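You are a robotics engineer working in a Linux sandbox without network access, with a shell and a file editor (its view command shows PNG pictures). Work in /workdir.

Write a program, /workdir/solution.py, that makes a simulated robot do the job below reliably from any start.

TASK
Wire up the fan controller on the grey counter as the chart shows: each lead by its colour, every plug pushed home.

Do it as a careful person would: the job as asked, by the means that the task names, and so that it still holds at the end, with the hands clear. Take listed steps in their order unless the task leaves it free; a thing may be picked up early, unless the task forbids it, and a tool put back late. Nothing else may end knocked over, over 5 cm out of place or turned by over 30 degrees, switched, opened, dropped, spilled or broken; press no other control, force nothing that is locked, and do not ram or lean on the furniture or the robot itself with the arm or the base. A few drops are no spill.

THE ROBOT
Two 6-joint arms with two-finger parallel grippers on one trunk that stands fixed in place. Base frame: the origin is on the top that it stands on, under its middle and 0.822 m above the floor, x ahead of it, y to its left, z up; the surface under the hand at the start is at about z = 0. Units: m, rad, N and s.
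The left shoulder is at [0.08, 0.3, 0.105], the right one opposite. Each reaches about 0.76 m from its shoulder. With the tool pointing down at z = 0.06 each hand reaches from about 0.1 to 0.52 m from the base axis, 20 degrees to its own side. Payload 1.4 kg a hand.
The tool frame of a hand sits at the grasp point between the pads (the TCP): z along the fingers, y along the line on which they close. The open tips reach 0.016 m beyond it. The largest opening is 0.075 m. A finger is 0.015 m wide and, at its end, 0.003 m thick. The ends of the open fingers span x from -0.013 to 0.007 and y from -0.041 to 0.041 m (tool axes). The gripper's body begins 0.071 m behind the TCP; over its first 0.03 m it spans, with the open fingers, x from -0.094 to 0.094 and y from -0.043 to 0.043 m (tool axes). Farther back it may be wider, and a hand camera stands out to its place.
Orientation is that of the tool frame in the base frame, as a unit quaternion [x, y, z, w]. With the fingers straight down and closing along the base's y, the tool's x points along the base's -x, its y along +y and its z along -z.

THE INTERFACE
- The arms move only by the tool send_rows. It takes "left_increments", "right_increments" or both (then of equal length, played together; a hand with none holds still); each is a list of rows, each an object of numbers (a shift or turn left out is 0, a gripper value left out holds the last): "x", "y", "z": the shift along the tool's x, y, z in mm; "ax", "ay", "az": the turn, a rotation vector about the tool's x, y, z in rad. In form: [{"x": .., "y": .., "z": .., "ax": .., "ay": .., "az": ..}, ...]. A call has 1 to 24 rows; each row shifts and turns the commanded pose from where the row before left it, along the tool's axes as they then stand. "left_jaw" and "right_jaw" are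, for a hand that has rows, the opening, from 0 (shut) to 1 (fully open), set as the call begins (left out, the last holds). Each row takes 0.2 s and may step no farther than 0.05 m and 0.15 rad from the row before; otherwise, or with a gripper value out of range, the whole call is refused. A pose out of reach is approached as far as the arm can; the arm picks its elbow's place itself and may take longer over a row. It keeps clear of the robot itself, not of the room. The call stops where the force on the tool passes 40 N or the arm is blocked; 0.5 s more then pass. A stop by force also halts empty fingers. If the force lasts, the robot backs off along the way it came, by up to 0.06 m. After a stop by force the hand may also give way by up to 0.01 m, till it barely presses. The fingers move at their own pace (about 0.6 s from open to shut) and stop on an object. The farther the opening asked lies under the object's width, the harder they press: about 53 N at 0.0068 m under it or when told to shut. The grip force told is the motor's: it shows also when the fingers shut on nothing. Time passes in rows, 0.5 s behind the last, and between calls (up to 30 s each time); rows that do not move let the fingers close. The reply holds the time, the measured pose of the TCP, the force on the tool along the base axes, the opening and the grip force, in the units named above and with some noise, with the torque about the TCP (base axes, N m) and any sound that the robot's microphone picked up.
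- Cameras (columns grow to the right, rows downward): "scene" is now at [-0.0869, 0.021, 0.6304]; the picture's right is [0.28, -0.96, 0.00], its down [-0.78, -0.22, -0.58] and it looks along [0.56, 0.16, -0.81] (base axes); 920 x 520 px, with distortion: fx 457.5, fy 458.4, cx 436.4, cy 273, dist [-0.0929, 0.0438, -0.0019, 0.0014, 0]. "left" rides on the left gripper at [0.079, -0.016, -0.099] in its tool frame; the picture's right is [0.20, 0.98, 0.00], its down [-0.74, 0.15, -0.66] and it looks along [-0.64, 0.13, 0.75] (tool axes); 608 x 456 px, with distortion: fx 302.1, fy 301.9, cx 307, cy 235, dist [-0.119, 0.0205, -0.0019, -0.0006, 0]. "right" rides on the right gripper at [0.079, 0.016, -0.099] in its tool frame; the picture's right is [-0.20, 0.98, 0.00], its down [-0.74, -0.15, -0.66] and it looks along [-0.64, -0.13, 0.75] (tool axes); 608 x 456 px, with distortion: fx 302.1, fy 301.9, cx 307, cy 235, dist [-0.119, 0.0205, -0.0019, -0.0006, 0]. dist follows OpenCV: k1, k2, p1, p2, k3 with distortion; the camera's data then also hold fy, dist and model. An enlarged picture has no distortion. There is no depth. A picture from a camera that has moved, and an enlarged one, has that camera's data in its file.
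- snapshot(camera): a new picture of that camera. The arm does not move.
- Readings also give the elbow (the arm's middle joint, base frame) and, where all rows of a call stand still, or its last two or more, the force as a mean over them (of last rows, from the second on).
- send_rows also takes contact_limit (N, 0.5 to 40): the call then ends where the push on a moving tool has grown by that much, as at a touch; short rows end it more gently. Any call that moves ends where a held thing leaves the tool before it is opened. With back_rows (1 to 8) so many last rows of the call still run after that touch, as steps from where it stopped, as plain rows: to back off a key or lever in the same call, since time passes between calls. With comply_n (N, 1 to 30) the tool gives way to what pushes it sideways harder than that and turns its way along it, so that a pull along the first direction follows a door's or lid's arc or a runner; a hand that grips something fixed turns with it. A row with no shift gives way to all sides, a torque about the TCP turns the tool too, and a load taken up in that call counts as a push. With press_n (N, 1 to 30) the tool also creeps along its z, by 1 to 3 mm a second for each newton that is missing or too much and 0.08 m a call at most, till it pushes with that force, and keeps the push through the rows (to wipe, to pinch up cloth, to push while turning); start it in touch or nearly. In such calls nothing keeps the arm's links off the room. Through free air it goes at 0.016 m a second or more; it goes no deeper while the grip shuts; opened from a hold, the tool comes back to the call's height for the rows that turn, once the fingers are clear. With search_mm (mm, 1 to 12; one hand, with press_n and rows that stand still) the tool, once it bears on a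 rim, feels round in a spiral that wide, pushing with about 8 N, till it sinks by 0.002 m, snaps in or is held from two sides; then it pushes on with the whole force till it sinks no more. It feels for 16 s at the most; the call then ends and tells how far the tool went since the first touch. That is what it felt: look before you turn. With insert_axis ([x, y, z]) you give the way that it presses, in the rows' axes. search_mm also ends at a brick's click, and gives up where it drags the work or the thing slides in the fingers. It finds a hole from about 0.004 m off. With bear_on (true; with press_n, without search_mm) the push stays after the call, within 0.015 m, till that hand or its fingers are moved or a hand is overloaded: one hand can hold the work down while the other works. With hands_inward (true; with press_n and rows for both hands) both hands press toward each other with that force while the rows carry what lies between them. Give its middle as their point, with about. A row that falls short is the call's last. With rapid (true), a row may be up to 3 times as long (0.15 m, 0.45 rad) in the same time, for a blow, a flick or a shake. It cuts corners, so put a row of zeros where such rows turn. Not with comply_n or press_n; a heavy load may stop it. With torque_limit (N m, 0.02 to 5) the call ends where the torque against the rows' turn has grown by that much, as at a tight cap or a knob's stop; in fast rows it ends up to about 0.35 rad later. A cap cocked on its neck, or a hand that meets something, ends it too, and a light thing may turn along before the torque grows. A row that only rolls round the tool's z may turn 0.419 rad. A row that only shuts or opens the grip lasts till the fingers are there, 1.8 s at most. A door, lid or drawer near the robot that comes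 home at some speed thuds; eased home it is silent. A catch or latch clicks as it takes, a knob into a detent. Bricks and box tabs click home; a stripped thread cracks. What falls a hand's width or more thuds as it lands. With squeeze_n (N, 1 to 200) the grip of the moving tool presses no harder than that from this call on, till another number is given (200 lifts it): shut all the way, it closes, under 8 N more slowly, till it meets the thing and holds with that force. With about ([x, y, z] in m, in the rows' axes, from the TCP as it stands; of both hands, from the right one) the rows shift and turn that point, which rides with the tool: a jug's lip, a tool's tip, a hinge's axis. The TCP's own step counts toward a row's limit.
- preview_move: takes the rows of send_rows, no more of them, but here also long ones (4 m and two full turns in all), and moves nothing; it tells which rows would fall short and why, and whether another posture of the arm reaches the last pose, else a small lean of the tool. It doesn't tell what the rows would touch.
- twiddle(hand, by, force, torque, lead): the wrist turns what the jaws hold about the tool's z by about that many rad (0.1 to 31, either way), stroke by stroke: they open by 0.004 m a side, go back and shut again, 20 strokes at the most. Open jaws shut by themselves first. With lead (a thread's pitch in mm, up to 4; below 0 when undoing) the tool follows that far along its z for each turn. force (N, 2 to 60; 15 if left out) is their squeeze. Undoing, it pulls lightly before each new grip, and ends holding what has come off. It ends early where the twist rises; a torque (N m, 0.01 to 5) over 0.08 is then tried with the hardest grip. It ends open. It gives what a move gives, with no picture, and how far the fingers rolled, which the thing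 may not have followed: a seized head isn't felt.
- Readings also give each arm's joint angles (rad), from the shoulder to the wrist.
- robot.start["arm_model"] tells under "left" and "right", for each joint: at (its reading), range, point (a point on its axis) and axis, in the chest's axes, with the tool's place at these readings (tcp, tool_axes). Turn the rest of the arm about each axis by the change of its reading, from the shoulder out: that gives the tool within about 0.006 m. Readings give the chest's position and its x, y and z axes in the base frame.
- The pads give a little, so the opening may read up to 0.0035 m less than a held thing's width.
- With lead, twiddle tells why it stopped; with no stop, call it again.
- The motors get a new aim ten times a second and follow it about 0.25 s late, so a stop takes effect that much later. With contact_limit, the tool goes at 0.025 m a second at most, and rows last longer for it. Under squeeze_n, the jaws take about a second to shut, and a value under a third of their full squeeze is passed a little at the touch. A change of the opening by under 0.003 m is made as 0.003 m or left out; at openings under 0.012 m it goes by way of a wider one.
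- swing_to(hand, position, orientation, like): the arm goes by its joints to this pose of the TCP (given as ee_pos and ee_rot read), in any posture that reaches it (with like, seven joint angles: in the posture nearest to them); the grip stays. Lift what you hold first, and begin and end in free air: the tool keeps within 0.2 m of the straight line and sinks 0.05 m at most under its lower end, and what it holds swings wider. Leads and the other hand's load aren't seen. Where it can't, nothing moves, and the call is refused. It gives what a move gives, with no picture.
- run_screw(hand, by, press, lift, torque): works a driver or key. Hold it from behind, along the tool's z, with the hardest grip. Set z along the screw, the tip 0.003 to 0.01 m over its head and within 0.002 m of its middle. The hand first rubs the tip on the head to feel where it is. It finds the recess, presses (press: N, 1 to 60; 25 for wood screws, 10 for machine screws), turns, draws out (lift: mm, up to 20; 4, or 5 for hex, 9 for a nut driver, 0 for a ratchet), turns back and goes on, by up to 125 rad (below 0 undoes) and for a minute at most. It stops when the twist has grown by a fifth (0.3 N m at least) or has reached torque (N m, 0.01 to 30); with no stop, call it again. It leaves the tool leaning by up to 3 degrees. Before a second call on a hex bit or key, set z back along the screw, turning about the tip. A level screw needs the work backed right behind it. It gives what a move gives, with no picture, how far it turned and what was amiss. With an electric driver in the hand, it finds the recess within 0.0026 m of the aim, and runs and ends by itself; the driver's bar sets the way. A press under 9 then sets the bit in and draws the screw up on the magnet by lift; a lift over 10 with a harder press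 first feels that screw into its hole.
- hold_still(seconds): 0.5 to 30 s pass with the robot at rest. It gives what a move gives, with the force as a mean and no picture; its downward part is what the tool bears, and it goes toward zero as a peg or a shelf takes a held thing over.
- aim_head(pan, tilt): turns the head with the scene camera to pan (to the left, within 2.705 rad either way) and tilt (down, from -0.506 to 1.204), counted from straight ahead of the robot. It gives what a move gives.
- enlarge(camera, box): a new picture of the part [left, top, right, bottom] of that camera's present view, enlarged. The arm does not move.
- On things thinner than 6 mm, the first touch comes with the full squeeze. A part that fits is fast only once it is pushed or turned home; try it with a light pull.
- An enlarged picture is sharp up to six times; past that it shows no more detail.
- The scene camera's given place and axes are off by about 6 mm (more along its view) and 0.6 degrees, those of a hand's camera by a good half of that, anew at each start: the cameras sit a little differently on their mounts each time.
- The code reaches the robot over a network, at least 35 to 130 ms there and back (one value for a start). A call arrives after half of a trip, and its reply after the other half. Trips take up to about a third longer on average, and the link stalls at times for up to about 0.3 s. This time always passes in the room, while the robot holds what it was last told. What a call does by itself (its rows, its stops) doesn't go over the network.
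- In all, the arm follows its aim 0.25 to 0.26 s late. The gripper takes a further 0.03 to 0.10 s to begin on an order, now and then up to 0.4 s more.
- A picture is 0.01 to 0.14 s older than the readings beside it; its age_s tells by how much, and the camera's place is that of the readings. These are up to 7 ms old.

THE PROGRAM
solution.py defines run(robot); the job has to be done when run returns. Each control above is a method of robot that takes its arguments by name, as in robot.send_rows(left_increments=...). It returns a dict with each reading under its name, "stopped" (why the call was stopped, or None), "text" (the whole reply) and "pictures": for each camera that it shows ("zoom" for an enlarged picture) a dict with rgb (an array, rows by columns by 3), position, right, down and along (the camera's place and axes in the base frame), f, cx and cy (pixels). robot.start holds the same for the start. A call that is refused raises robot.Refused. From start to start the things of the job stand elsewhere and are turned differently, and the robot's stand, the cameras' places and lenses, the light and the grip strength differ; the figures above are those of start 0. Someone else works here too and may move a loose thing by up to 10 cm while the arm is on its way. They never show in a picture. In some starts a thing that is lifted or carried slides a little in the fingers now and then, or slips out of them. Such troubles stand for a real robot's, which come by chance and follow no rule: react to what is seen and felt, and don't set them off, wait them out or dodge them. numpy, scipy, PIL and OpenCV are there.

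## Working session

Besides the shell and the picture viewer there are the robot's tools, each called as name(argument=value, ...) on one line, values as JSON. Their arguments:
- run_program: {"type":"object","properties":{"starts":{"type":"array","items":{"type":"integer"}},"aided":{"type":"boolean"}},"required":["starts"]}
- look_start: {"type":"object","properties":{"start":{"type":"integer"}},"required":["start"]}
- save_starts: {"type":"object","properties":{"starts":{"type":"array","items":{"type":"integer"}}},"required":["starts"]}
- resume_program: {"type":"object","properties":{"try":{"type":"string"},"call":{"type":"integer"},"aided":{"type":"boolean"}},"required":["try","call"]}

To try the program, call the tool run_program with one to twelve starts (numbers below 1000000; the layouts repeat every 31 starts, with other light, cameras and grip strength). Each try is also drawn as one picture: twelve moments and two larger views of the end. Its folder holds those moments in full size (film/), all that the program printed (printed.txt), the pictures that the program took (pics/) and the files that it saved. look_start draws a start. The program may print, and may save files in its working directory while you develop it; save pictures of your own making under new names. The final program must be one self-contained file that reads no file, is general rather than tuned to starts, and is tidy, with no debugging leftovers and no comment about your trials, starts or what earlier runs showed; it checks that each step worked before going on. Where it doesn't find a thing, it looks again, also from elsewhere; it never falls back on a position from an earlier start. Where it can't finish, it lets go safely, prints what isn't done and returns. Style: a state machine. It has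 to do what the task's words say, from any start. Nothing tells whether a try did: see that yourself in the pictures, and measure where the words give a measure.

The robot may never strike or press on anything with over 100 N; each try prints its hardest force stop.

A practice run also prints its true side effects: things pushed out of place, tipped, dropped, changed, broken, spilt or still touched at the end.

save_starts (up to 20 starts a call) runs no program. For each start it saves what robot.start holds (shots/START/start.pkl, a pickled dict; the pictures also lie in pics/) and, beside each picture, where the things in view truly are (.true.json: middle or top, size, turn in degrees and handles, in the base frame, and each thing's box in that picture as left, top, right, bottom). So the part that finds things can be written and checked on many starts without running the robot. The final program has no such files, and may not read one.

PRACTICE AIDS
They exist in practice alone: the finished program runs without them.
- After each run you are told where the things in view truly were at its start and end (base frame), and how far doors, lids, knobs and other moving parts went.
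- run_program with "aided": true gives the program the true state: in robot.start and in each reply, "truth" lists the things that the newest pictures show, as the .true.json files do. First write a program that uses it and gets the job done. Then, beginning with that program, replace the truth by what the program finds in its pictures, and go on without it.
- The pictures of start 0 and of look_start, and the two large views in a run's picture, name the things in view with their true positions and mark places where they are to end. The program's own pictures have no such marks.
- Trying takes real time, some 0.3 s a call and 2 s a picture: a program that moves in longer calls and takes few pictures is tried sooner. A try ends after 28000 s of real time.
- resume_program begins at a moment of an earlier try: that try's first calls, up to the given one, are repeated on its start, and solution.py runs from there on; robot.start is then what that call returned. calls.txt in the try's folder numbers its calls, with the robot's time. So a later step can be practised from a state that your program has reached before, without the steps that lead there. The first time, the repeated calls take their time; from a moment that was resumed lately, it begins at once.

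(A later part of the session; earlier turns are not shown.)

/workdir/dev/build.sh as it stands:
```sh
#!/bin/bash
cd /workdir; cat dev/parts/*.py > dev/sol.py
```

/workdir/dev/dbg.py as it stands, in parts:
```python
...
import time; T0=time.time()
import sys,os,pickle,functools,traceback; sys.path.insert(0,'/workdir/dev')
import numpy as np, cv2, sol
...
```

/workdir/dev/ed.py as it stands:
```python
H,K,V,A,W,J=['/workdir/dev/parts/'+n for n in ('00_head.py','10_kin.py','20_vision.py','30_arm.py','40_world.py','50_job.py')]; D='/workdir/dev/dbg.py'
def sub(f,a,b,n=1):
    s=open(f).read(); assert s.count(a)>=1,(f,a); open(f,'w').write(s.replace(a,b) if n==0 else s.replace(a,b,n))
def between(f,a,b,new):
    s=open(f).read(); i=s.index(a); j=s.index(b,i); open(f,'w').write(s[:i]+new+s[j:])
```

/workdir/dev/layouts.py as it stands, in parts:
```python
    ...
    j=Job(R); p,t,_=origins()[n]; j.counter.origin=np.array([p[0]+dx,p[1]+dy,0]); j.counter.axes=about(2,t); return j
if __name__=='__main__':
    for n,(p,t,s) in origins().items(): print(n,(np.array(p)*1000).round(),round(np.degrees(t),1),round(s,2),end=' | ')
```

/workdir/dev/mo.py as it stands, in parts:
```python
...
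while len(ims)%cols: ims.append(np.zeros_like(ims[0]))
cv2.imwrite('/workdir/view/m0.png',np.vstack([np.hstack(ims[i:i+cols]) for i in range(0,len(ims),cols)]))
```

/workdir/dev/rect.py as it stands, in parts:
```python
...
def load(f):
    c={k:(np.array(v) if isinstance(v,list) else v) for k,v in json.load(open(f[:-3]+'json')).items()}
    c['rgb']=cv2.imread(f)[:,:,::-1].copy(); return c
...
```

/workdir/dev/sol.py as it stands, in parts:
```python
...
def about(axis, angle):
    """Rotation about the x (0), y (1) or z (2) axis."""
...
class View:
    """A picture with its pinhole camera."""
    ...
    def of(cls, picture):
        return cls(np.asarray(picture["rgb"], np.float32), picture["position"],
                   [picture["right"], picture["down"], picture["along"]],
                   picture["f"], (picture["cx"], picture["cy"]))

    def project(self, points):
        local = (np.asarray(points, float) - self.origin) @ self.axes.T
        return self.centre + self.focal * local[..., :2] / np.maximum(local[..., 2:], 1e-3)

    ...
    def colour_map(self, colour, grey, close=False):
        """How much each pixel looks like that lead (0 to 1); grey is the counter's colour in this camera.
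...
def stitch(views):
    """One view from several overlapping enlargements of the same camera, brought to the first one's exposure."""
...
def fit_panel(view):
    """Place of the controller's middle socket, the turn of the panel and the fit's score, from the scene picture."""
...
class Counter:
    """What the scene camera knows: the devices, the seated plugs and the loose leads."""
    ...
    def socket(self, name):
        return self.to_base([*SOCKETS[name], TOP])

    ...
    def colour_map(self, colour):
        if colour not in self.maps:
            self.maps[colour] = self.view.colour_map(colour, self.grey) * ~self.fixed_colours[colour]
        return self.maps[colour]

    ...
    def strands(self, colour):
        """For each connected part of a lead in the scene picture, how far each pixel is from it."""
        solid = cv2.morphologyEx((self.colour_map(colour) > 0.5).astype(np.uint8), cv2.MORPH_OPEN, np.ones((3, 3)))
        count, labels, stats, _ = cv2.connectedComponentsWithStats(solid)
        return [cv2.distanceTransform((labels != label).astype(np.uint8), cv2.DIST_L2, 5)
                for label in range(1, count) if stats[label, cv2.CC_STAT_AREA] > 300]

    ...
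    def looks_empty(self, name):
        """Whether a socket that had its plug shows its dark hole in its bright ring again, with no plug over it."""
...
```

run_program(starts=[219,227,228,231,240,242,243,244,217,220,221,222])

```text
start 219: the program ran to its end; ended at 2601 s after 1826 calls; force stops 1, the hardest at 40 N; side effects: none; picture: runs/073_start219/film.png
truly, at the start (base frame, m): yellow lead middle [0.354, 0.481, 0.002]; yellow plug middle [0.385, 0.352, 0.006], turned -157.0 degrees; yellow plug middle [0.425, 0.369, 0.006], turned 23.0 degrees; green lead middle [0.23, -0.13, 0.002]; green plug middle [0.227, 0.003, 0.006], turned 172.0 degrees; green plug middle [0.27, -0.003, 0.006], turned -8.0 degrees; white lead middle [0.375, -0.201, 0.004]; white plug middle [0.401, -0.07, 0.006], turned -37.0 degrees; white plug middle [0.441, -0.085, 0.006], turned -17.0 degrees; blue lead middle [0.204, 0.493, 0.002]; blue plug middle [0.236, 0.366, 0.006], turned -176.0 degrees; red lead middle [0.229, 0.216, 0.002]; red plug middle [0.178, 0.095, 0.006], turned 166.0 degrees; red plug middle [0.22, 0.085, 0.006], turned 131.0 degrees; orange lead middle [0.384, -0.181, 0.004]; orange plug middle [0.301, -0.082, 0.006], turned 24.0 degrees
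truly, at the end (base frame, m): yellow lead middle [0.454, 0.361, 0.055]; yellow plug middle [0.337, 0.28, 0.052], turned 173.0 degrees; yellow plug middle [0.519, 0.428, 0.052], turned 116.0 degrees; green lead middle [0.408, 0.303, 0.049]; green plug middle [0.52, 0.372, 0.052], turned -147.0 degrees; green plug middle [0.337, 0.23, 0.052], turned -29.0 degrees; white lead middle [0.448, 0.171, 0.056]; white plug middle [0.52, 0.25, 0.052], turned -52.0 degrees; white plug middle [0.337, 0.18, 0.052], turned 135.0 degrees; blue lead middle [0.439, 0.054, 0.08]; blue plug middle [0.52, 0.12, 0.054], turned 123.0 degrees; blue plug middle [0.337, 0.13, 0.055], turned 127.0 degrees; red lead middle [0.457, 0.063, 0.058]; red plug middle [0.519, -0.012, 0.054], turned -35.0 degrees; red plug middle [0.337, 0.08, 0.054], turned -150.0 degrees; orange lead middle [0.503, -0.088, 0.066]
orange lead, grill LIGHT: the place is out of reach
yellow lead, controller PIT: the arm was stopped on its way
yellow lead, controller PIT: the arm was stopped on its way
The plug in hub MEAT has come out.
All twelve plugs are home.

start 227: the program ran to its end; ended at 2449 s after 1366 calls; force stops 0; side effects: none; picture: runs/073_start227/film.png
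truly, at the start (base frame, m): yellow lead middle [0.403, 0.587, 0.002]; yellow plug middle [0.375, 0.457, 0.006], turned 178.0 degrees; yellow plug middle [0.419, 0.455, 0.006], turned -3.0 degrees; green lead middle [0.131, 0.005, 0.002]; green plug middle [0.105, 0.136, 0.006], turned -178.0 degrees; green plug middle [0.149, 0.137, 0.006], turned 2.0 degrees; white lead middle [0.391, -0.131, 0.003]; white plug middle [0.399, -0.003, 0.006], turned 168.0 degrees; white plug middle [0.442, -0.003, 0.006], turned 167.0 degrees; blue lead middle [0.21, 0.478, 0.002]; blue plug middle [0.188, 0.349, 0.006], turned 160.0 degrees; red lead middle [0.259, 0.198, 0.002]; red plug middle [0.211, 0.076, 0.006], turned 168.0 degrees; red plug middle [0.254, 0.067, 0.006], turned 133.0 degrees; orange lead middle [0.331, -0.121, 0.003]; orange plug middle [0.306, 0.009, 0.006], turned 1.0 degrees
truly, at the end (base frame, m): yellow lead middle [0.452, 0.405, 0.066]; yellow plug middle [0.52, 0.478, 0.052], turned 167.0 degrees; yellow plug middle [0.337, 0.33, 0.052], turned -129.0 degrees; green lead middle [0.451, 0.311, 0.068]; green plug middle [0.52, 0.422, 0.052], turned 160.0 degrees; green plug middle [0.337, 0.28, 0.052], turned -28.0 degrees; white lead middle [0.422, 0.254, 0.07]; white plug middle [0.337, 0.23, 0.052], turned 39.0 degrees; white plug middle [0.52, 0.3, 0.052], turned -159.0 degrees; blue lead middle [0.438, 0.102, 0.081]; blue plug middle [0.52, 0.17, 0.054], turned 129.0 degrees; blue plug middle [0.337, 0.18, 0.054], turned 155.0 degrees; red lead middle [0.443, 0.084, 0.058]; red plug middle [0.519, 0.038, 0.054], turned -31.0 degrees; red plug middle [0.337, 0.13, 0.055], turned -149.0 degrees; orange lead middle [0.546, -0.132, 0.075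]
white lead, controller ALARM: the arm was stopped on its way
All twelve plugs are home.

start 228: the program ran to its end; ended at 2727 s after 1968 calls; force stops 0; side effects: none; picture: runs/073_start228/film.png
truly, at the start (base frame, m): yellow lead middle [0.388, 0.48, 0.002]; yellow plug middle [0.359, 0.35, 0.006], turned 177.0 degrees; yellow plug middle [0.403, 0.347, 0.006], turned -3.0 degrees; green lead middle [0.265, -0.211, 0.003]; green plug middle [0.218, -0.085, 0.006], turned 7.0 degrees; green plug middle [0.262, -0.08, 0.006], turned -53.0 degrees; white lead middle [0.423, -0.24, 0.002]; white plug middle [0.395, -0.109, 0.006], turned -178.0 degrees; white plug middle [0.439, -0.108, 0.006], turned 2.0 degrees; blue lead middle [0.19, 0.327, 0.002]; blue plug middle [0.117, 0.218, 0.006], turned 155.0 degrees; blue plug middle [0.157, 0.2, 0.006], turned 155.0 degrees; red lead middle [0.246, 0.198, 0.002]; red plug middle [0.177, 0.086, 0.006], turned 158.0 degrees; red plug middle [0.218, 0.07, 0.006], turned 123.0 degrees; orange lead middle [0.3, -0.207, 0.003]
truly, at the end (base frame, m): yellow lead middle [0.471, 0.278, 0.076]; yellow plug middle [0.52, 0.378, 0.052], turned 150.0 degrees; yellow plug middle [0.337, 0.23, 0.052], turned -134.0 degrees; green lead middle [0.443, 0.196, 0.067]; green plug middle [0.52, 0.322, 0.052], turned 157.0 degrees; green plug middle [0.337, 0.18, 0.052], turned -17.0 degrees; white lead middle [0.432, 0.179, 0.062]; white plug middle [0.52, 0.2, 0.052], turned 140.0 degrees; white plug middle [0.337, 0.13, 0.052], turned -16.0 degrees; blue lead middle [0.444, 0.045, 0.063]; blue plug middle [0.52, 0.07, 0.054], turned 171.0 degrees; blue plug middle [0.337, 0.08, 0.058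], turned 32.0 degrees; red lead middle [0.46, 0.035, 0.084]; red plug middle [0.52, -0.062, 0.054], turned 139.0 degrees; red plug middle [0.337, 0.03, 0.054], turned -110.0 degrees; orange lead middle [0.581, -0.179, 0.117]
blue lead, controller FAN: the plug cannot be stood up in the fingers
blue lead, blower FAN: the fingers do not get down round the plug
blue lead, blower FAN: the fingers do not get down round the plug
blue lead, blower FAN: the fingers missed the cable, or took another with it
blue lead, blower FAN: the fingers do not get down round the plug
white lead, buzzer ALARM: the fingers do not get down round the plug
All twelve plugs are home.

start 231: the program ran to its end; ended at 2391 s after 1365 calls; force stops 0; side effects: none; picture: runs/073_start231/film.png
truly, at the start (base frame, m): yellow lead middle [0.432, 0.469, 0.002]; yellow plug middle [0.339, 0.374, 0.006], turned 145.0 degrees; yellow plug middle [0.375, 0.349, 0.006], turned -35.0 degrees; green lead middle [0.15, -0.142, 0.002]; green plug middle [0.101, -0.018, 0.006], turned -168.0 degrees; green plug middle [0.144, -0.009, 0.006], turned 12.0 degrees; white lead middle [0.397, -0.188, 0.005]; white plug middle [0.405, -0.057, 0.006], turned 168.0 degrees; white plug middle [0.445, -0.063, 0.006], turned 165.0 degrees; blue lead middle [0.218, 0.476, 0.002]; blue plug middle [0.237, 0.346, 0.006], turned -162.0 degrees; blue plug middle [0.279, 0.36, 0.006], turned -162.0 degrees; red lead middle [0.271, 0.235, 0.002]; red plug middle [0.192, 0.134, 0.006], turned 146.0 degrees; red plug middle [0.228, 0.109, 0.006], turned 144.0 degrees; orange lead middle [0.379, -0.202, 0.003]
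truly, at the end (base frame, m): yellow lead middle [0.453, 0.298, 0.069]; yellow plug middle [0.519, 0.378, 0.052], turned 156.0 degrees; yellow plug middle [0.337, 0.23, 0.052], turned -126.0 degrees; green lead middle [0.454, 0.223, 0.056]; green plug middle [0.52, 0.322, 0.052], turned 160.0 degrees; green plug middle [0.337, 0.18, 0.052], turned -1.0 degrees; white lead middle [0.447, 0.153, 0.058]; white plug middle [0.337, 0.13, 0.052], turned -7.0 degrees; white plug middle [0.52, 0.2, 0.052], turned 146.0 degrees; blue lead middle [0.46, 0.09, 0.057]; blue plug middle [0.52, 0.07, 0.054], turned 119.0 degrees; blue plug middle [0.337, 0.08, 0.054], turned 165.0 degrees; red lead middle [0.458, 0.028, 0.068]; red plug middle [0.52, -0.062, 0.054], turned 138.0 degrees; red plug middle [0.337, 0.03, 0.055], turned -112.0 degrees; orange lead middle [0.512, -0.202, 0.069]
All twelve plugs are home.

start 240: the program ran to its end; ended at 3201 s after 1776 calls; force stops 0; side effects: none; picture: runs/073_start240/film.png
truly, at the start (base frame, m): yellow lead middle [0.349, 0.552, 0.002]; yellow plug middle [0.339, 0.419, 0.006], turned -175.0 degrees; yellow plug middle [0.383, 0.423, 0.006], turned 5.0 degrees; green lead middle [0.197, -0.203, 0.003]; green plug middle [0.166, -0.073, 0.006], turned 6.0 degrees; green plug middle [0.207, -0.072, 0.006], turned 5.0 degrees; white lead middle [0.403, -0.182, 0.002]; white plug middle [0.369, -0.053, 0.006], turned -175.0 degrees; white plug middle [0.413, -0.049, 0.006], turned 5.0 degrees; blue lead middle [0.132, 0.482, 0.002]; red lead middle [0.187, 0.217, 0.002]; red plug middle [0.148, 0.092, 0.006], turned 173.0 degrees; red plug middle [0.192, 0.086, 0.006], turned 137.0 degrees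; orange lead middle [0.244, -0.215, 0.003]; orange plug middle [0.257, -0.087, 0.006], turned 166.0 degrees; orange plug middle [0.293, -0.093, 0.006], turned 166.0 degrees
truly, at the end (base frame, m): yellow lead middle [0.41, 0.362, 0.063]; yellow plug middle [0.47, 0.428, 0.052], turned 178.0 degrees; yellow plug middle [0.287, 0.28, 0.052], turned -161.0 degrees; green lead middle [0.421, 0.295, 0.056]; green plug middle [0.47, 0.372, 0.052], turned -67.0 degrees; green plug middle [0.287, 0.23, 0.052], turned 166.0 degrees; white lead middle [0.395, 0.179, 0.059]; white plug middle [0.47, 0.25, 0.052], turned 18.0 degrees; white plug middle [0.287, 0.18, 0.052], turned -33.0 degrees; blue lead middle [0.415, 0.129, 0.057]; blue plug middle [0.47, 0.12, 0.054], turned 136.0 degrees; blue plug middle [0.287, 0.13, 0.054], turned 123.0 degrees; red lead middle [0.394, 0.08, 0.078]; red plug middle [0.47, -0.012, 0.054], turned -170.0 degrees; red plug middle [0.287, 0.08, 0.055], turned -104.0 degrees; orange lead middle [0.502, -0.172, 0.071]
white lead, controller ALARM: the hand cannot get to the lead
red lead, battery POWER: the plug is not properly in the fingers
blue lead, blower FAN: the fingers do not get down round the plug
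white lead, controller ALARM: the fingers do not get down round the plug
All twelve plugs are home.

start 242: the program did not end by itself; ended at 84 s after 59 calls; force stops 0; side effects: none; picture: runs/073_start242/film.png
truly, at the start (base frame, m): yellow lead middle [0.421, 0.586, 0.002]; yellow plug middle [0.344, 0.478, 0.006], turned 154.0 degrees; yellow plug middle [0.383, 0.458, 0.006], turned -26.0 degrees; green lead middle [0.25, -0.087, 0.005]; green plug middle [0.182, 0.026, 0.006], turned 30.0 degrees; green plug middle [0.206, 0.034, 0.006], turned 21.0 degrees; white lead middle [0.405, -0.147, 0.002]; white plug middle [0.392, -0.015, 0.006], turned 176.0 degrees; white plug middle [0.436, -0.018, 0.006], turned -4.0 degrees; blue lead middle [0.098, 0.481, 0.002]; red lead middle [0.263, 0.328, 0.002]; red plug middle [0.197, 0.215, 0.006], turned 160.0 degrees; red plug middle [0.238, 0.2, 0.006], turned 124.0 degrees; orange lead middle [0.229, 0.003, 0.007]; orange plug middle [0.155, 0.114, 0.006], turned 34.0 degrees; orange plug middle [0.213, 0.123, 0.006], turned 4.0 degrees
truly, at the end (base frame, m): yellow lead middle [0.421, 0.586, 0.002]; yellow plug middle [0.344, 0.478, 0.006], turned 154.0 degrees; yellow plug middle [0.383, 0.458, 0.006], turned -26.0 degrees; green lead middle [0.26, -0.1, 0.004]; green plug middle [0.192, 0.013, 0.006], turned 39.0 degrees; green plug middle [0.223, 0.023, 0.006], turned -163.0 degrees; white lead middle [0.405, -0.147, 0.002]; white plug middle [0.392, -0.015, 0.006], turned 176.0 degrees; white plug middle [0.436, -0.018, 0.006], turned -4.0 degrees; blue lead middle [0.098, 0.481, 0.002]; blue plug middle [0.135, 0.355, 0.006], turned -154.0 degrees; blue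 plug middle [0.174, 0.375, 0.006], turned -154.0 degrees; red lead middle [0.263, 0.328, 0.002]; red plug middle [0.197, 0.215, 0.006], turned 160.0 degrees; red plug middle [0.238, 0.2, 0.006], turned 124.0 degrees; orange lead middle [0.218, -0.043, 0.01]

start 243: the program ran to its end; ended at 2839 s after 1649 calls; force stops 0; side effects: none; picture: runs/073_start243/film.png
truly, at the start (base frame, m): yellow lead middle [0.365, 0.467, 0.002]; yellow plug middle [0.335, 0.337, 0.006], turned 177.0 degrees; yellow plug middle [0.379, 0.334, 0.006], turned -4.0 degrees; green lead middle [0.168, -0.209, 0.004]; green plug middle [0.108, -0.083, 0.006], turned 14.0 degrees; green plug middle [0.155, -0.083, 0.006], turned 18.0 degrees; white lead middle [0.329, -0.179, 0.002]; white plug middle [0.36, -0.049, 0.006], turned 157.0 degrees; white plug middle [0.401, -0.067, 0.006], turned -23.0 degrees; blue lead middle [0.18, 0.438, 0.002]; blue plug middle [0.177, 0.307, 0.006], turned 176.0 degrees; blue plug middle [0.221, 0.313, 0.006], turned 12.0 degrees; red lead middle [0.174, 0.214, 0.002]; red plug middle [0.093, 0.111, 0.006], turned 158.0 degrees; red plug middle [0.134, 0.094, 0.006], turned 157.0 degrees; orange lead middle [0.214, -0.197, 0.002]
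truly, at the end (base frame, m): yellow lead middle [0.437, 0.277, 0.083]; yellow plug middle [0.47, 0.378, 0.052], turned 158.0 degrees; yellow plug middle [0.287, 0.23, 0.052], turned -171.0 degrees; green lead middle [0.346, 0.242, 0.055]; green plug middle [0.47, 0.322, 0.052], turned -59.0 degrees; green plug middle [0.287, 0.179, 0.052], turned -61.0 degrees; white lead middle [0.393, 0.195, 0.063]; white plug middle [0.287, 0.131, 0.053], turned -23.0 degrees; white plug middle [0.47, 0.2, 0.052], turned 100.0 degrees; blue lead middle [0.393, 0.011, 0.061]; blue plug middle [0.47, 0.07, 0.054], turned 129.0 degrees; blue plug middle [0.287, 0.08, 0.054], turned 147.0 degrees; red lead middle [0.414, -0.015, 0.064]; red plug middle [0.469, -0.062, 0.054], turned 49.0 degrees; red plug middle [0.287, 0.03, 0.054], turned -148.0 degrees; orange lead middle [0.469, -0.172, 0.058]
green lead, hub MEAT: the plug sits badly in the fingers
green lead, hub MEAT: the plug is not properly in the fingers
green lead, hub MEAT: the plug cannot be stood up in the fingers
green lead, hub MEAT: the plug is not properly in the fingers
All twelve plugs are home.

start 244: the program ran to its end; ended at 2073 s after 1505 calls; force stops 0; side effects: none; picture: runs/073_start244/film.png
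truly, at the start (base frame, m): yellow lead middle [0.43, 0.498, 0.002]; yellow plug middle [0.35, 0.392, 0.006], turned 153.0 degrees; yellow plug middle [0.389, 0.371, 0.006], turned -28.0 degrees; green lead middle [0.206, -0.221, 0.003]; green plug middle [0.173, -0.092, 0.006], turned -176.0 degrees; green plug middle [0.216, -0.089, 0.006], turned -36.0 degrees; white lead middle [0.434, -0.223, 0.002]; white plug middle [0.405, -0.093, 0.006], turned -177.0 degrees; white plug middle [0.448, -0.091, 0.006], turned 3.0 degrees; blue lead middle [0.249, 0.445, 0.002]; blue plug middle [0.262, 0.315, 0.006], turned 15.0 degrees; blue plug middle [0.304, 0.326, 0.006], turned -165.0 degrees; red lead middle [0.237, 0.264, 0.002]; red plug middle [0.208, 0.149, 0.006], turned 156.0 degrees; red plug middle [0.248, 0.131, 0.006], turned 155.0 degrees; orange lead middle [0.242, -0.173, 0.004]
truly, at the end (base frame, m): yellow lead middle [0.475, 0.281, 0.075]; yellow plug middle [0.52, 0.378, 0.052], turned 153.0 degrees; yellow plug middle [0.337, 0.23, 0.052], turned -174.0 degrees; green lead middle [0.426, 0.247, 0.054]; green plug middle [0.52, 0.322, 0.052], turned 158.0 degrees; green plug middle [0.337, 0.18, 0.052], turned 39.0 degrees; white lead middle [0.449, 0.137, 0.07]; white plug middle [0.337, 0.13, 0.052], turned 12.0 degrees; white plug middle [0.52, 0.2, 0.052], turned -173.0 degrees; blue lead middle [0.435, 0.019, 0.082]; blue plug middle [0.337, 0.08, 0.054], turned -154.0 degrees; blue plug middle [0.52, 0.07, 0.054], turned -108.0 degrees; red lead middle [0.464, 0.028, 0.076]; red plug middle [0.52, -0.062, 0.054], turned -129.0 degrees; red plug middle [0.338, 0.03, 0.055], turned 154.0 degrees; orange lead middle [0.52, -0.122, 0.104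]
white lead, buzzer ALARM: the plug is not where it was
white lead, buzzer ALARM: the plug is not where the hand can take it
white lead, buzzer ALARM: the plug is not properly in the fingers
All twelve plugs are home.

start 217: the program ran to its end; ended at 2227 s after 1270 calls; force stops 0; side effects: none; picture: runs/073_start217/film.png
truly, at the start (base frame, m): yellow lead middle [0.345, 0.491, 0.002]; yellow plug middle [0.366, 0.359, 0.006], turned -162.0 degrees; yellow plug middle [0.408, 0.373, 0.006], turned 18.0 degrees; green lead middle [0.235, -0.189, 0.002]; green plug middle [0.204, -0.059, 0.006], turned -176.0 degrees; green plug middle [0.248, -0.056, 0.006], turned 4.0 degrees; white lead middle [0.417, -0.247, 0.002]; white plug middle [0.403, -0.115, 0.006], turned 176.0 degrees; white plug middle [0.447, -0.118, 0.006], turned -4.0 degrees; blue lead middle [0.207, 0.465, 0.002]; blue plug middle [0.186, 0.335, 0.006], turned -180.0 degrees; blue plug middle [0.23, 0.336, 0.006], turned -180.0 degrees; red lead middle [0.262, 0.169, 0.002]; red plug middle [0.234, 0.041, 0.006], turned 178.0 degrees; red plug middle [0.278, 0.039, 0.006], turned 143.0 degrees; orange lead middle [0.355, -0.226, 0.002]
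truly, at the end (base frame, m): yellow lead middle [0.451, 0.288, 0.058]; yellow plug middle [0.52, 0.378, 0.052], turned 156.0 degrees; yellow plug middle [0.337, 0.23, 0.052], turned 147.0 degrees; green lead middle [0.447, 0.234, 0.049]; green plug middle [0.52, 0.322, 0.052], turned 159.0 degrees; green plug middle [0.337, 0.18, 0.052], turned -48.0 degrees; white lead middle [0.425, 0.159, 0.066]; white plug middle [0.52, 0.2, 0.052], turned 53.0 degrees; white plug middle [0.337, 0.13, 0.052], turned -57.0 degrees; blue lead middle [0.46, 0.027, 0.067]; blue plug middle [0.52, 0.07, 0.054], turned 118.0 degrees; blue plug middle [0.337, 0.08, 0.054], turned 117.0 degrees; red lead middle [0.446, 0.011, 0.054]; red plug middle [0.52, -0.062, 0.054], turned 93.0 degrees; red plug middle [0.337, 0.03, 0.054], turned -110.0 degrees; orange lead middle [0.509, -0.166, 0.051]
All twelve plugs are home.

start 220: the program ran to its end; ended at 1949 s after 1357 calls; force stops 0; side effects: none; picture: runs/073_start220/film.png
truly, at the start (base frame, m): yellow lead middle [0.404, 0.501, 0.002]; yellow plug middle [0.346, 0.381, 0.006], turned -19.0 degrees; yellow plug middle [0.383, 0.369, 0.006], turned 163.0 degrees; green lead middle [0.183, -0.156, 0.002]; green plug middle [0.122, -0.041, 0.006], turned -158.0 degrees; green plug middle [0.161, -0.023, 0.006], turned -167.0 degrees; white lead middle [0.376, -0.185, 0.002]; white plug middle [0.396, -0.053, 0.006], turned 162.0 degrees; white plug middle [0.438, -0.067, 0.006], turned -18.0 degrees; blue lead middle [0.302, 0.411, 0.002]; blue plug middle [0.214, 0.311, 0.006], turned 146.0 degrees; blue plug middle [0.254, 0.292, 0.006], turned 148.0 degrees; red lead middle [0.164,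 0.096, 0.002]; red plug middle [0.213, -0.026, 0.006], turned -149.0 degrees; red plug middle [0.25, -0.002, 0.006], turned 48.0 degrees; orange lead middle [0.284, -0.252, 0.002]
truly, at the end (base frame, m): yellow lead middle [0.467, 0.28, 0.078]; yellow plug middle [0.52, 0.378, 0.052], turned 66.0 degrees; yellow plug middle [0.337, 0.23, 0.052], turned -172.0 degrees; green lead middle [0.455, 0.197, 0.063]; green plug middle [0.52, 0.322, 0.052], turned -155.0 degrees; green plug middle [0.337, 0.18, 0.052], turned -46.0 degrees; white lead middle [0.417, 0.142, 0.086]; white plug middle [0.52, 0.2, 0.052], turned 10.0 degrees; white plug middle [0.337, 0.13, 0.052], turned 33.0 degrees; blue lead middle [0.455, 0.026, 0.068]; blue plug middle [0.52, 0.069, 0.054], turned 119.0 degrees; blue plug middle [0.337, 0.08, 0.054], turned 172.0 degrees; red lead middle [0.418, 0.0, 0.059]; red plug middle [0.52, -0.062, 0.054], turned 53.0 degrees; red plug middle [0.337, 0.03, 0.055], turned -104.0 degrees; orange lead middle [0.515, -0.151, 0.064]
white lead, controller ALARM: the plug is not where the hand can take it
All twelve plugs are home.

start 221: the program ran to its end; ended at 3031 s after 1699 calls; force stops 0; side effects: none; picture: runs/073_start221/film.png
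truly, at the start (base frame, m): yellow lead middle [0.448, 0.578, 0.002]; yellow plug middle [0.375, 0.466, 0.006], turned 156.0 degrees; yellow plug middle [0.415, 0.448, 0.006], turned -24.0 degrees; green lead middle [0.13, -0.005, 0.002]; green plug middle [0.117, 0.128, 0.006], turned 176.0 degrees; green plug middle [0.161, 0.125, 0.006], turned -4.0 degrees; white lead middle [0.416, -0.151, 0.002]; white plug middle [0.402, -0.019, 0.006], turned 177.0 degrees; white plug middle [0.446, -0.021, 0.006], turned -3.0 degrees; blue lead middle [0.185, 0.512, 0.002]; blue plug middle [0.157, 0.383, 0.006], turned 177.0 degrees; blue plug middle [0.201, 0.382, 0.006], turned 177.0 degrees; red lead middle [0.269, 0.232, 0.002]; red plug middle [0.221, 0.114, 0.006], turned 159.0 degrees; red plug middle [0.262, 0.099, 0.006], turned 158.0 degrees; orange lead middle [0.336, -0.144, 0.002]
truly, at the end (base frame, m): yellow lead middle [0.427, 0.391, 0.057]; yellow plug middle [0.52, 0.478, 0.052], turned 18.0 degrees; yellow plug middle [0.337, 0.33, 0.052], turned -162.0 degrees; green lead middle [0.401, 0.355, 0.056]; green plug middle [0.519, 0.422, 0.052], turned -68.0 degrees; green plug middle [0.337, 0.28, 0.052], turned 7.0 degrees; white lead middle [0.432, 0.259, 0.058]; white plug middle [0.52, 0.3, 0.052], turned -26.0 degrees; white plug middle [0.337, 0.23, 0.052], turned 3.0 degrees; blue lead middle [0.439, 0.102, 0.079]; blue plug middle [0.52, 0.17, 0.054], turned 128.0 degrees; blue plug middle [0.337, 0.18, 0.054], turned 154.0 degrees; red lead middle [0.406, 0.035, 0.101]; red plug middle [0.337, 0.13, 0.054], turned 122.0 degrees; red plug middle [0.519, 0.038, 0.054], turned 137.0 degrees; orange lead middle [0.546, -0.115, 0.087]
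red lead, battery POWER: the plug cannot be stood up in the fingers
blue lead, blower FAN: the fingers do not get down round the plug
green lead, hub MEAT: the plug cannot be stood up in the fingers
yellow lead, hub PIT: the plug is not where it was
yellow lead, hub PIT: the fingers missed the cable, or took another with it
yellow lead, hub PIT: the fingers missed the cable, or took another with it
yellow lead, hub PIT: the plug is not where it was
yellow lead, hub PIT: the fingers missed the cable, or took another with it
yellow lead, hub PIT: the fingers missed the cable, or took another with it
yellow lead, hub PIT: the fingers missed the cable, or took another with it
yellow lead, hub PIT: the fingers missed the cable, or took another with it
yellow lead, hub PIT: the fingers missed the cable, or took another with it
yellow lead, hub PIT: the fingers do not get down round the plug
All twelve plugs are home.

start 222: the program ran to its end; ended at 2498 s after 1817 calls; force stops 0; side effects: none; picture: runs/073_start222/film.png
truly, at the start (base frame, m): yellow lead middle [0.479, 0.461, 0.002]; yellow plug middle [0.384, 0.367, 0.006], turned 144.0 degrees; yellow plug middle [0.42, 0.341, 0.006], turned -36.0 degrees; green lead middle [0.178, -0.184, 0.002]; green plug middle [0.222, -0.058, 0.006], turned 150.0 degrees; green plug middle [0.261, -0.079, 0.006], turned -31.0 degrees; white lead middle [0.453, -0.2, 0.002]; white plug middle [0.412, -0.076, 0.006], turned -166.0 degrees; white plug middle [0.454, -0.065, 0.006], turned 15.0 degrees; blue lead middle [0.233, 0.431, 0.002]; blue plug middle [0.262, 0.303, 0.006], turned -158.0 degrees; blue plug middle [0.302, 0.32, 0.006], turned -158.0 degrees; red lead middle [0.193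, 0.287, 0.002]; red plug middle [0.211, 0.157, 0.006], turned -163.0 degrees; red plug middle [0.253, 0.17, 0.006], turned 162.0 degrees; orange lead middle [0.294, -0.098, 0.004]
truly, at the end (base frame, m): yellow lead middle [0.48, 0.253, 0.084]; yellow plug middle [0.52, 0.378, 0.052], turned 123.0 degrees; yellow plug middle [0.337, 0.23, 0.052], turned 142.0 degrees; green lead middle [0.422, 0.268, 0.055]; green plug middle [0.337, 0.18, 0.052], turned -49.0 degrees; green plug middle [0.519, 0.322, 0.052], turned -155.0 degrees; white lead middle [0.388, 0.148, 0.07]; white plug middle [0.519, 0.2, 0.053], turned 52.0 degrees; white plug middle [0.337, 0.13, 0.052], turned -55.0 degrees; blue lead middle [0.48, 0.082, 0.064]; blue plug middle [0.52, 0.07, 0.054], turned 118.0 degrees; blue plug middle [0.337, 0.08, 0.054], turned 161.0 degrees; red lead middle [0.468, 0.027, 0.089]; red plug middle [0.52, -0.062, 0.054], turned 95.0 degrees; red plug middle [0.337, 0.03, 0.054], turned -153.0 degrees; orange lead middle [0.512, -0.172, 0.074]
white lead, controller ALARM: the fingers do not get down round the plug
white lead, controller ALARM: the fingers do not get down round the plug
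white lead, controller ALARM: the fingers do not get down round the plug
blue lead, blower FAN: the fingers do not get down round the plug
white lead, buzzer ALARM: the plug is not properly in the fingers
white lead, buzzer ALARM: the plug is not properly in the fingers
green lead, hub MEAT: the plug cannot be stood up in the fingers
All twelve plugs are home.
```

```bash
cd /workdir; ls runs/073_start242; cat runs/073_start242/printed.txt | tail -30; tail -8 runs/073_start242/calls.txt | cut -c1-300; ls runs/073_start242/pics | tail
```

```text
calls.txt
film
film.png
pics
printed.txt
solution.py
52 75.6 s send_rows
53 81.0 s send_rows
54 82.6 s send_rows
55 83.4 s swing_to
56 83.4 s enlarge
57 83.5 s enlarge
58 83.6 s enlarge
59 83.7 s enlarge
031_zoom.json
031_zoom.png
067_zoom.json
067_zoom.png
068_zoom.json
068_zoom.png
069_zoom.json
069_zoom.png
070_zoom.json
070_zoom.png
```

```bash
cd /workdir; cat runs/073_start242/calls.txt | tr '\n' ';' | cut -c1-1500; echo; ls -la --time-style=full-iso runs/073_start242 runs/073_start242/pics; free -m; dmesg 2>/dev/null | tail -5; cat /sys/fs/cgroup/memory.max /sys/fs/cgroup/memory.events /sys/fs/cgroup/memory.peak 2>/dev/null; cat runs/073_start242/pics/070_zoom.json
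```

```text
1 2.6 s send_rows;2 2.7 s enlarge;3 3.6 s send_rows;4 3.7 s enlarge;5 8.3 s send_rows;6 9.0 s swing_to;7 11.6 s send_rows;8 11.7 s enlarge;9 12.6 s send_rows;10 12.7 s enlarge;11 15.6 s send_rows;12 16.4 s swing_to;13 17.5 s aim_head;14 17.6 s snapshot;15 17.7 s enlarge;16 17.8 s enlarge;17 17.8 s enlarge;18 17.9 s enlarge;19 18.9 s enlarge;20 19.0 s enlarge;21 19.1 s enlarge;22 19.1 s enlarge;23 28.8 s send_rows;24 33.5 s send_rows;25 33.6 s enlarge;26 36.1 s send_rows;27 36.2 s enlarge;28 38.1 s send_rows;29 38.9 s send_rows;30 39.6 s send_rows;31 40.4 s send_rows;32 41.2 s send_rows;33 43.7 s send_rows;34 45.3 s send_rows;35 50.7 s send_rows;36 52.0 s send_rows;37 57.4 s send_rows;38 61.0 s send_rows;39 63.6 s send_rows;40 64.5 s send_rows;41 65.3 s send_rows;42 66.1 s send_rows;43 66.8 s send_rows;44 67.7 s send_rows;45 68.5 s send_rows;46 69.2 s send_rows;47 70.0 s send_rows;48 70.8 s send_rows;49 71.5 s send_rows;50 72.3 s send_rows;51 73.9 s send_rows;52 75.6 s send_rows;53 81.0 s send_rows;54 82.6 s send_rows;55 83.4 s swing_to;56 83.4 s enlarge;57 83.5 s enlarge;58 83.6 s enlarge;59 83.7 s enlarge;

runs/073_start242:
total 1952
drwxr-xr-x   4 agent agent    4096 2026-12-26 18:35:20.804405039 +0000 .
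drwxr-xr-x 176 agent agent    4096 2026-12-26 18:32:04.108395635 +0000 ..
-rw-r--r--   1 agent agent    1124 1970-01-01 00:00:00.000000000 +0000 calls.txt
drwxr-xr-x   2 agent agent    4096 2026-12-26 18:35:20.376405018 +0000 film
-rw-r--r--   1 agent agent 1866974 1970-01-01 00:00:00.000000000 +0000 film.png
drwxr-xr-x   2 agent agent    4096 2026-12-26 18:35:15.960404807 +0000 pics
-rw-r--r--   1 agent agent       0 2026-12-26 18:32:03.552395609 +0000 printed.txt
-rw-r--r--   1 agent agent  107571 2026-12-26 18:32:03.216246383 +0000 solution.py

runs/073_start242/pics:
total 12488
drwxr-xr-x 2 agent agent   4096 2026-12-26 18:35:15.960404807 +0000 .
drwxr-xr-x 4 agent agent   4096 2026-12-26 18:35:20.804405039 +0000 ..
-rw-r--r-- 1 agent agent    278 1970-01-01 00:00:00.000000000 +0000 000_left.json
-rw-r--r-- 1 agent agent 351222 1970-01-01 00:00:00.000000000 +0000 000_left.png
-rw-r--r-- 1 agent agent    278 1970-01-01 00:00:00.000000000 +0000 000_right.json
-rw-r--r-- 1 agent agent 423555 1970-01-01 00:00:00.000000000 +0000 000_right.png
-rw-r--r-- 1 agent agent    278 1970-01-01 00:00:00.000000000 +0000 000_scene.json
-rw-r--r-- 1 agent agent 782030 1970-01-01 00:00:00.000000000 +0000 000_scene.png
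-rw-r--r-- 1 agent agent    196 1970-01-01 00:00:00.000000000 +0000 002_zoom.json
-rw-r--r-- 1 agent agent 303481 1970-01-01 00:00:00.000000000 +0000 002_zoom.png
-rw-r--r-- 1 agent agent    193 1970-01-01 00:00:00.000000000 +0000 004_zoom.json
-rw-r--r-- 1 agent agent 306437 1970-01-01 00:00:00.000000000 +0000 004_zoom.png
-rw-r--r-- 1 agent agent    201 1970-01-01 00:00:00.000000000 +0000 009_zoom.json
-rw-r--r-- 1 agent agent 378471 1970-01-01 00:00:00.000000000 +0000 009_zoom.png
-rw-r--r-- 1 agent agent    199 1970-01-01 00:00:00.000000000 +0000 011_zoom.json
-rw-r--r-- 1 agent agent 375732 1970-01-01 00:00:00.000000000 +0000 011_zoom.png
-rw-r--r-- 1 agent agent    278 1970-01-01 00:00:00.000000000 +0000 016_scene.json
-rw-r--r-- 1 agent agent 792519 1970-01-01 00:00:00.000000000 +0000 016_scene.png
-rw-r--r-- 1 agent agent    200 1970-01-01 00:00:00.000000000 +0000 017_zoom.json
-rw-r--r-- 1 agent agent 729523 1970-01-01 00:00:00.000000000 +0000 017_zoom.png
-rw-r--r-- 1 agent agent    200 1970-01-01 00:00:00.000000000 +0000 018_zoom.json
-rw-r--r-- 1 agent agent 662931 1970-01-01 00:00:00.000000000 +0000 018_zoom.png
-rw-r--r-- 1 agent agent    200 1970-01-01 00:00:00.000000000 +0000 019_zoom.json
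-rw-r--r-- 1 agent agent 727980 1970-01-01 00:00:00.000000000 +0000 019_zoom.png
-rw-r--r-- 1 agent agent    200 1970-01-01 00:00:00.000000000 +0000 020_zoom.json
-rw-r--r-- 1 agent agent 658299 1970-01-01 00:00:00.000000000 +0000 020_zoom.png
-rw-r--r-- 1 agent agent    200 1970-01-01 00:00:00.000000000 +0000 021_zoom.json
-rw-r--r-- 1 agent agent 730014 1970-01-01 00:00:00.000000000 +0000 021_zoom.png
-rw-r--r-- 1 agent agent    200 1970-01-01 00:00:00.000000000 +0000 022_zoom.json
-rw-r--r-- 1 agent agent 663020 1970-01-01 00:00:00.000000000 +0000 022_zoom.png
-rw-r--r-- 1 agent agent    200 1970-01-01 00:00:00.000000000 +0000 023_zoom.json
-rw-r--r-- 1 agent agent 728151 1970-01-01 00:00:00.000000000 +0000 023_zoom.png
-rw-r--r-- 1 agent agent    199 1970-01-01 00:00:00.000000000 +0000 024_zoom.json
-rw-r--r-- 1 agent agent 658205 1970-01-01 00:00:00.000000000 +0000 024_zoom.png
-rw-r--r-- 1 agent agent    199 1970-01-01 00:00:00.000000000 +0000 028_zoom.json
-rw-r--r-- 1 agent agent 299869 1970-01-01 00:00:00.000000000 +0000 028_zoom.png
-rw-r--r-- 1 agent agent    197 1970-01-01 00:00:00.000000000 +0000 031_zoom.json
-rw-r--r-- 1 agent agent 301500 1970-01-01 00:00:00.000000000 +0000 031_zoom.png
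-rw-r--r-- 1 agent agent    200 1970-01-01 00:00:00.000000000 +0000 067_zoom.json
-rw-r--r-- 1 agent agent 729035 1970-01-01 00:00:00.000000000 +0000 067_zoom.png
-rw-r--r-- 1 agent agent    200 1970-01-01 00:00:00.000000000 +0000 068_zoom.json
-rw-r--r-- 1 agent agent 661309 1970-01-01 00:00:00.000000000 +0000 068_zoom.png
-rw-r--r-- 1 agent agent    200 1970-01-01 00:00:00.000000000 +0000 069_zoom.json
-rw-r--r-- 1 agent agent 728413 1970-01-01 00:00:00.000000000 +0000 069_zoom.png
-rw-r--r-- 1 agent agent    200 1970-01-01 00:00:00.000000000 +0000 070_zoom.json
-rw-r--r-- 1 agent agent 660999 1970-01-01 00:00:00.000000000 +0000 070_zoom.png
               total        used        free      shared  buff/cache   available
Mem:            3984         447        2415          13        1417        3537
Swap:              0           0           0
{"position": [-0.0888, 0.0204, 0.6282], "right": [0.2758, -0.9612, 0.0], "down": [-0.7987, -0.2291, -0.5564], "along": [0.5348, 0.1534, -0.8309], "f": 1040.7, "cx": 111.6, "cy": -74.1, "age_s": 0.098}
```

View /workdir/runs/073_start242/film.png

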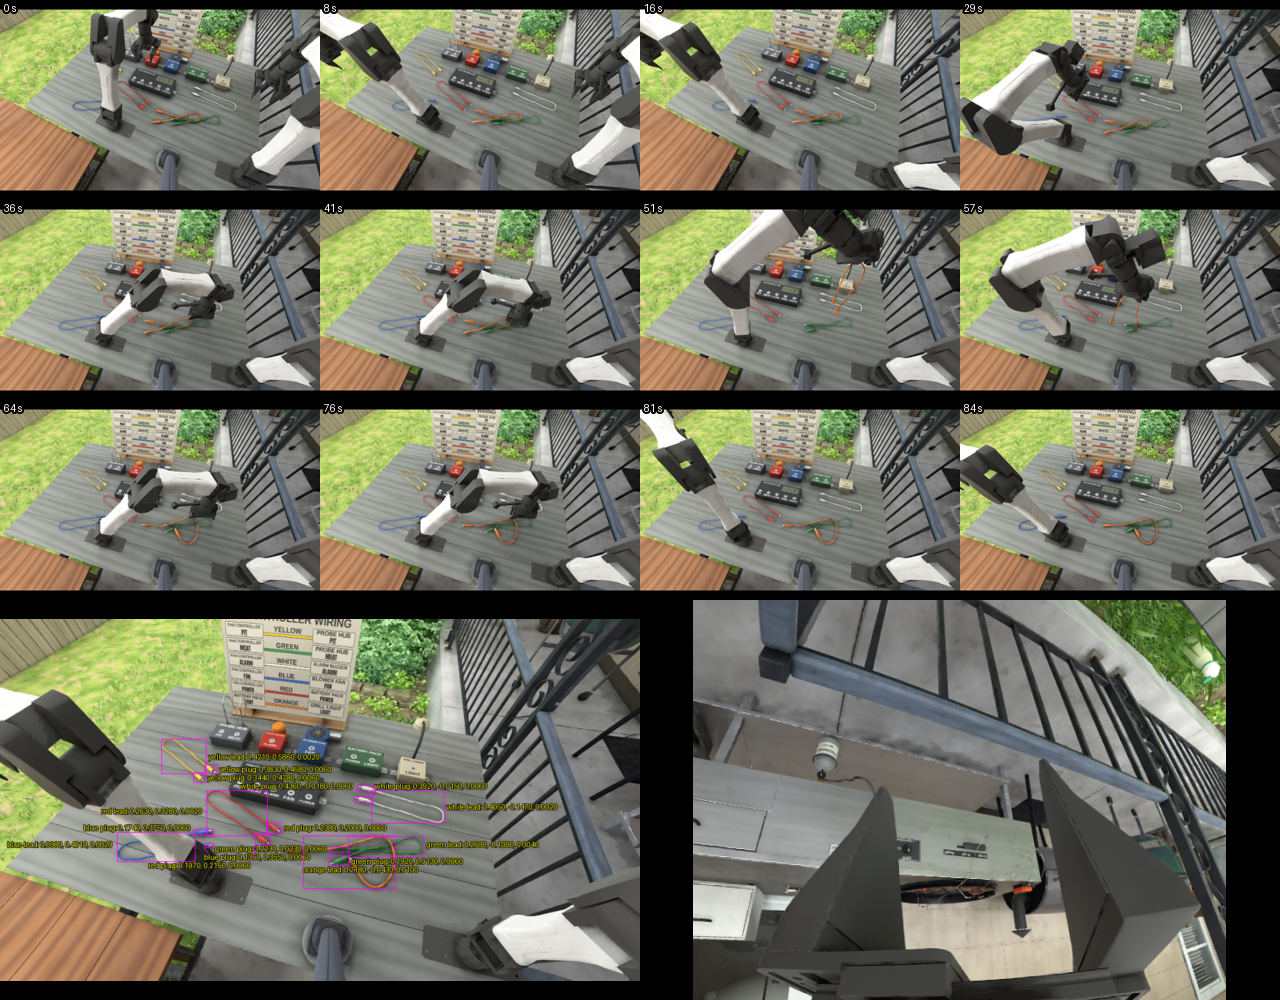

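```bash
cd /workdir; python - <<'EOF'
import sys
sys.path.insert(0,'dev')
from ed import *
between(W,'    def strands(self, colour):','    def looks_empty(self, name):','''    def strands(self, colour):
        """The pixels of each connected part of a lead in the scene picture."""
        solid = cv2.morphologyEx((self.colour_map(colour) > 0.5).astype(np.uint8), cv2.MORPH_OPEN, np.ones((3, 3)))
        count, labels, stats, _ = cv2.connectedComponentsWithStats(solid)
        return (labels == label for label in range(1, count) if stats[label, cv2.CC_STAT_AREA] > 300)

    def covered(self, colour, others):
        """Whether one of these other leads lies over this one, and so parts it in the picture."""
        over = np.zeros(self.view.rgb.shape[:2], np.uint8)
        for strand in (strand for other in others for strand in self.strands(other)):
            over |= strand
        over = cv2.dilate(over, np.ones((3, 3))) > 0
        leads = over | (self.colour_map(colour) > 0.5)
        distances = [cv2.distanceTransform((~strand).astype(np.uint8), cv2.DIST_L2, 5)[leads]
                     for strand in self.strands(colour)]
        ways = (first + second for first, second in combinations(distances, 2))
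        return any(way.min() < 50 and np.any(way[over[leads]] < way.min() + 2) for way in ways)

''')
EOF
sh dev/build.sh; python dev/replay242.py; ls dev; ls runs/073_start228/pics | wc -l; df -h /workdir | tail -1
```

```text
import peak 81 MB now 81 MB 0.6s
aim peak 96 MB now 95 MB 0.6s
True
devices peak 216 MB now 148 MB 1.8s
(1018, 1735, 3)
tug orange
survey1 peak 341 MB now 253 MB 6.0s
clear_away red
survey2 peak 341 MB now 267 MB 7.5s
pick white
next peak 341 MB now 270 MB 8.7s
(array([ 0.08172054, -0.01684016, -0.09952175]), np.float64(0.6633491600090405))
hand camera peak 341 MB now 270 MB 8.8s
__pycache__
build.sh
data.py
dbg.py
ed.py
fits.py
full.py
g.py
kin.py
l.sh
layouts.py
m.sh
mo.py
mont.py
mot.py
origins.pkl
p.sh
parts
parts_043
parts_051
parts_053
parts_058
parts_064
parts_066
parts_067
parts_069
parts_071
parts_073
parts_H
probe.py
rect.py
replay242.py
resume.txt
s.sh
sol.py
sum.sh
sw.sh
swingpics.py
swingtest.py
t1.py
t2.py
t3.py
t4.py
t5.py
t6.py
t7.py
v.py
w.py
x1.py
z.py
846
/dev/vda        252G   30G   52G  37% /
```

View /workdir/runs/073_start228/film.png

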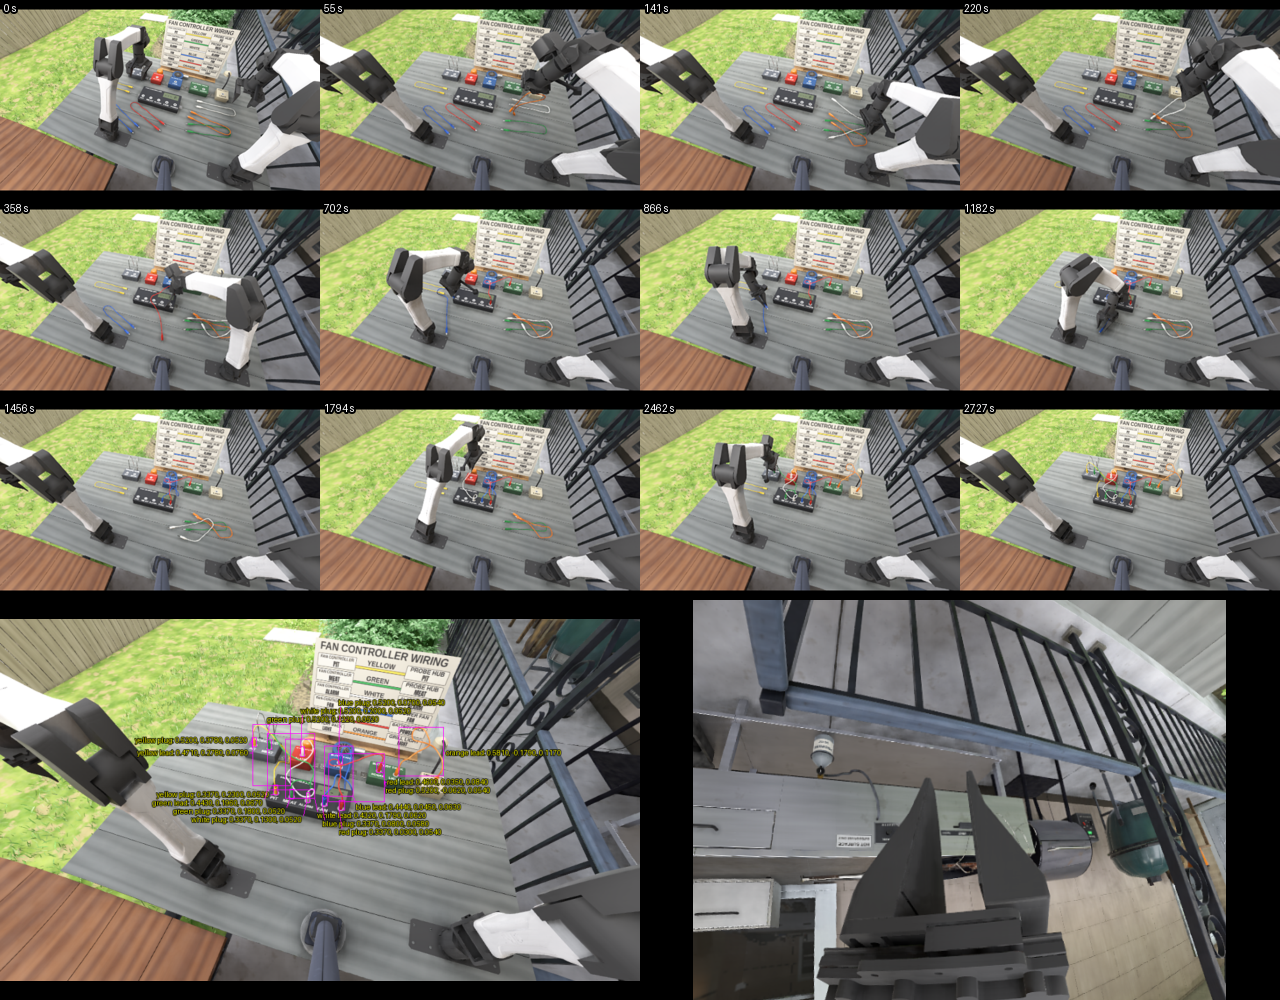

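```bash
cd /workdir; cat > dev/surveys.py <<'EOF'
"""dev: the survey mosaics of a run folder"""
import sys,glob,json,os; sys.path.insert(0,'/workdir/dev')
import numpy as np, cv2, sol
from sol import *
def pic(f):
    d=json.load(open(f)); d['rgb']=cv2.imread(f[:-4]+'png')[:,:,::-1]; return d
def groups(run):
    fs=sorted(glob.glob('/workdir/runs/%s/pics/*_zoom.json'%run),key=lambda f:int(os.path.basename(f).split('_')[0]))
    fs=[f for f in fs if (p:=json.load(open(f))['position'])[2]>0.55 and p[0]<0]
    return [fs[i:i+4] for i in range(0,len(fs)-3,4)]
def view(g): return stitch([View.of(pic(f)) for f in g])
def counter(g):
    c=Counter(None); c.view=view(g); place,turn,s=fit_panel(c.view); c.origin,c.axes=np.array([*place,0]),about(2,turn); return c
def crop(c,v,name,w=36,up=62,down=26,k=3):
    u=v.project(c.socket(name)).astype(int)
    return cv2.resize(np.clip(v.rgb[u[1]-up:u[1]+down,u[0]-w:u[0]+w,::-1],0,255).astype(np.uint8),None,fx=k,fy=k,interpolation=cv2.INTER_CUBIC)
def sheet(ims,cols,out='/workdir/view/m0.png'):
    while len(ims)%cols: ims.append(0*ims[0])
    cv2.imwrite(out,np.vstack([np.hstack(ims[i:i+cols]) for i in range(0,len(ims),cols)]))
if __name__=='__main__':
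    gs=groups(sys.argv[1]); c=counter(gs[0]); ims=[]
    for g in gs[int(sys.argv[3]):int(sys.argv[4])]:
        im=crop(c,view(g),sys.argv[2]); cv2.putText(im,os.path.basename(g[0])[:4],(3,15),0,0.5,(0,255,255),1); ims.append(im)
    print(len(gs)); sheet(ims,7)
EOF
python dev/surveys.py 073_start228 "controller FAN" 9 30
```

```text
36
```

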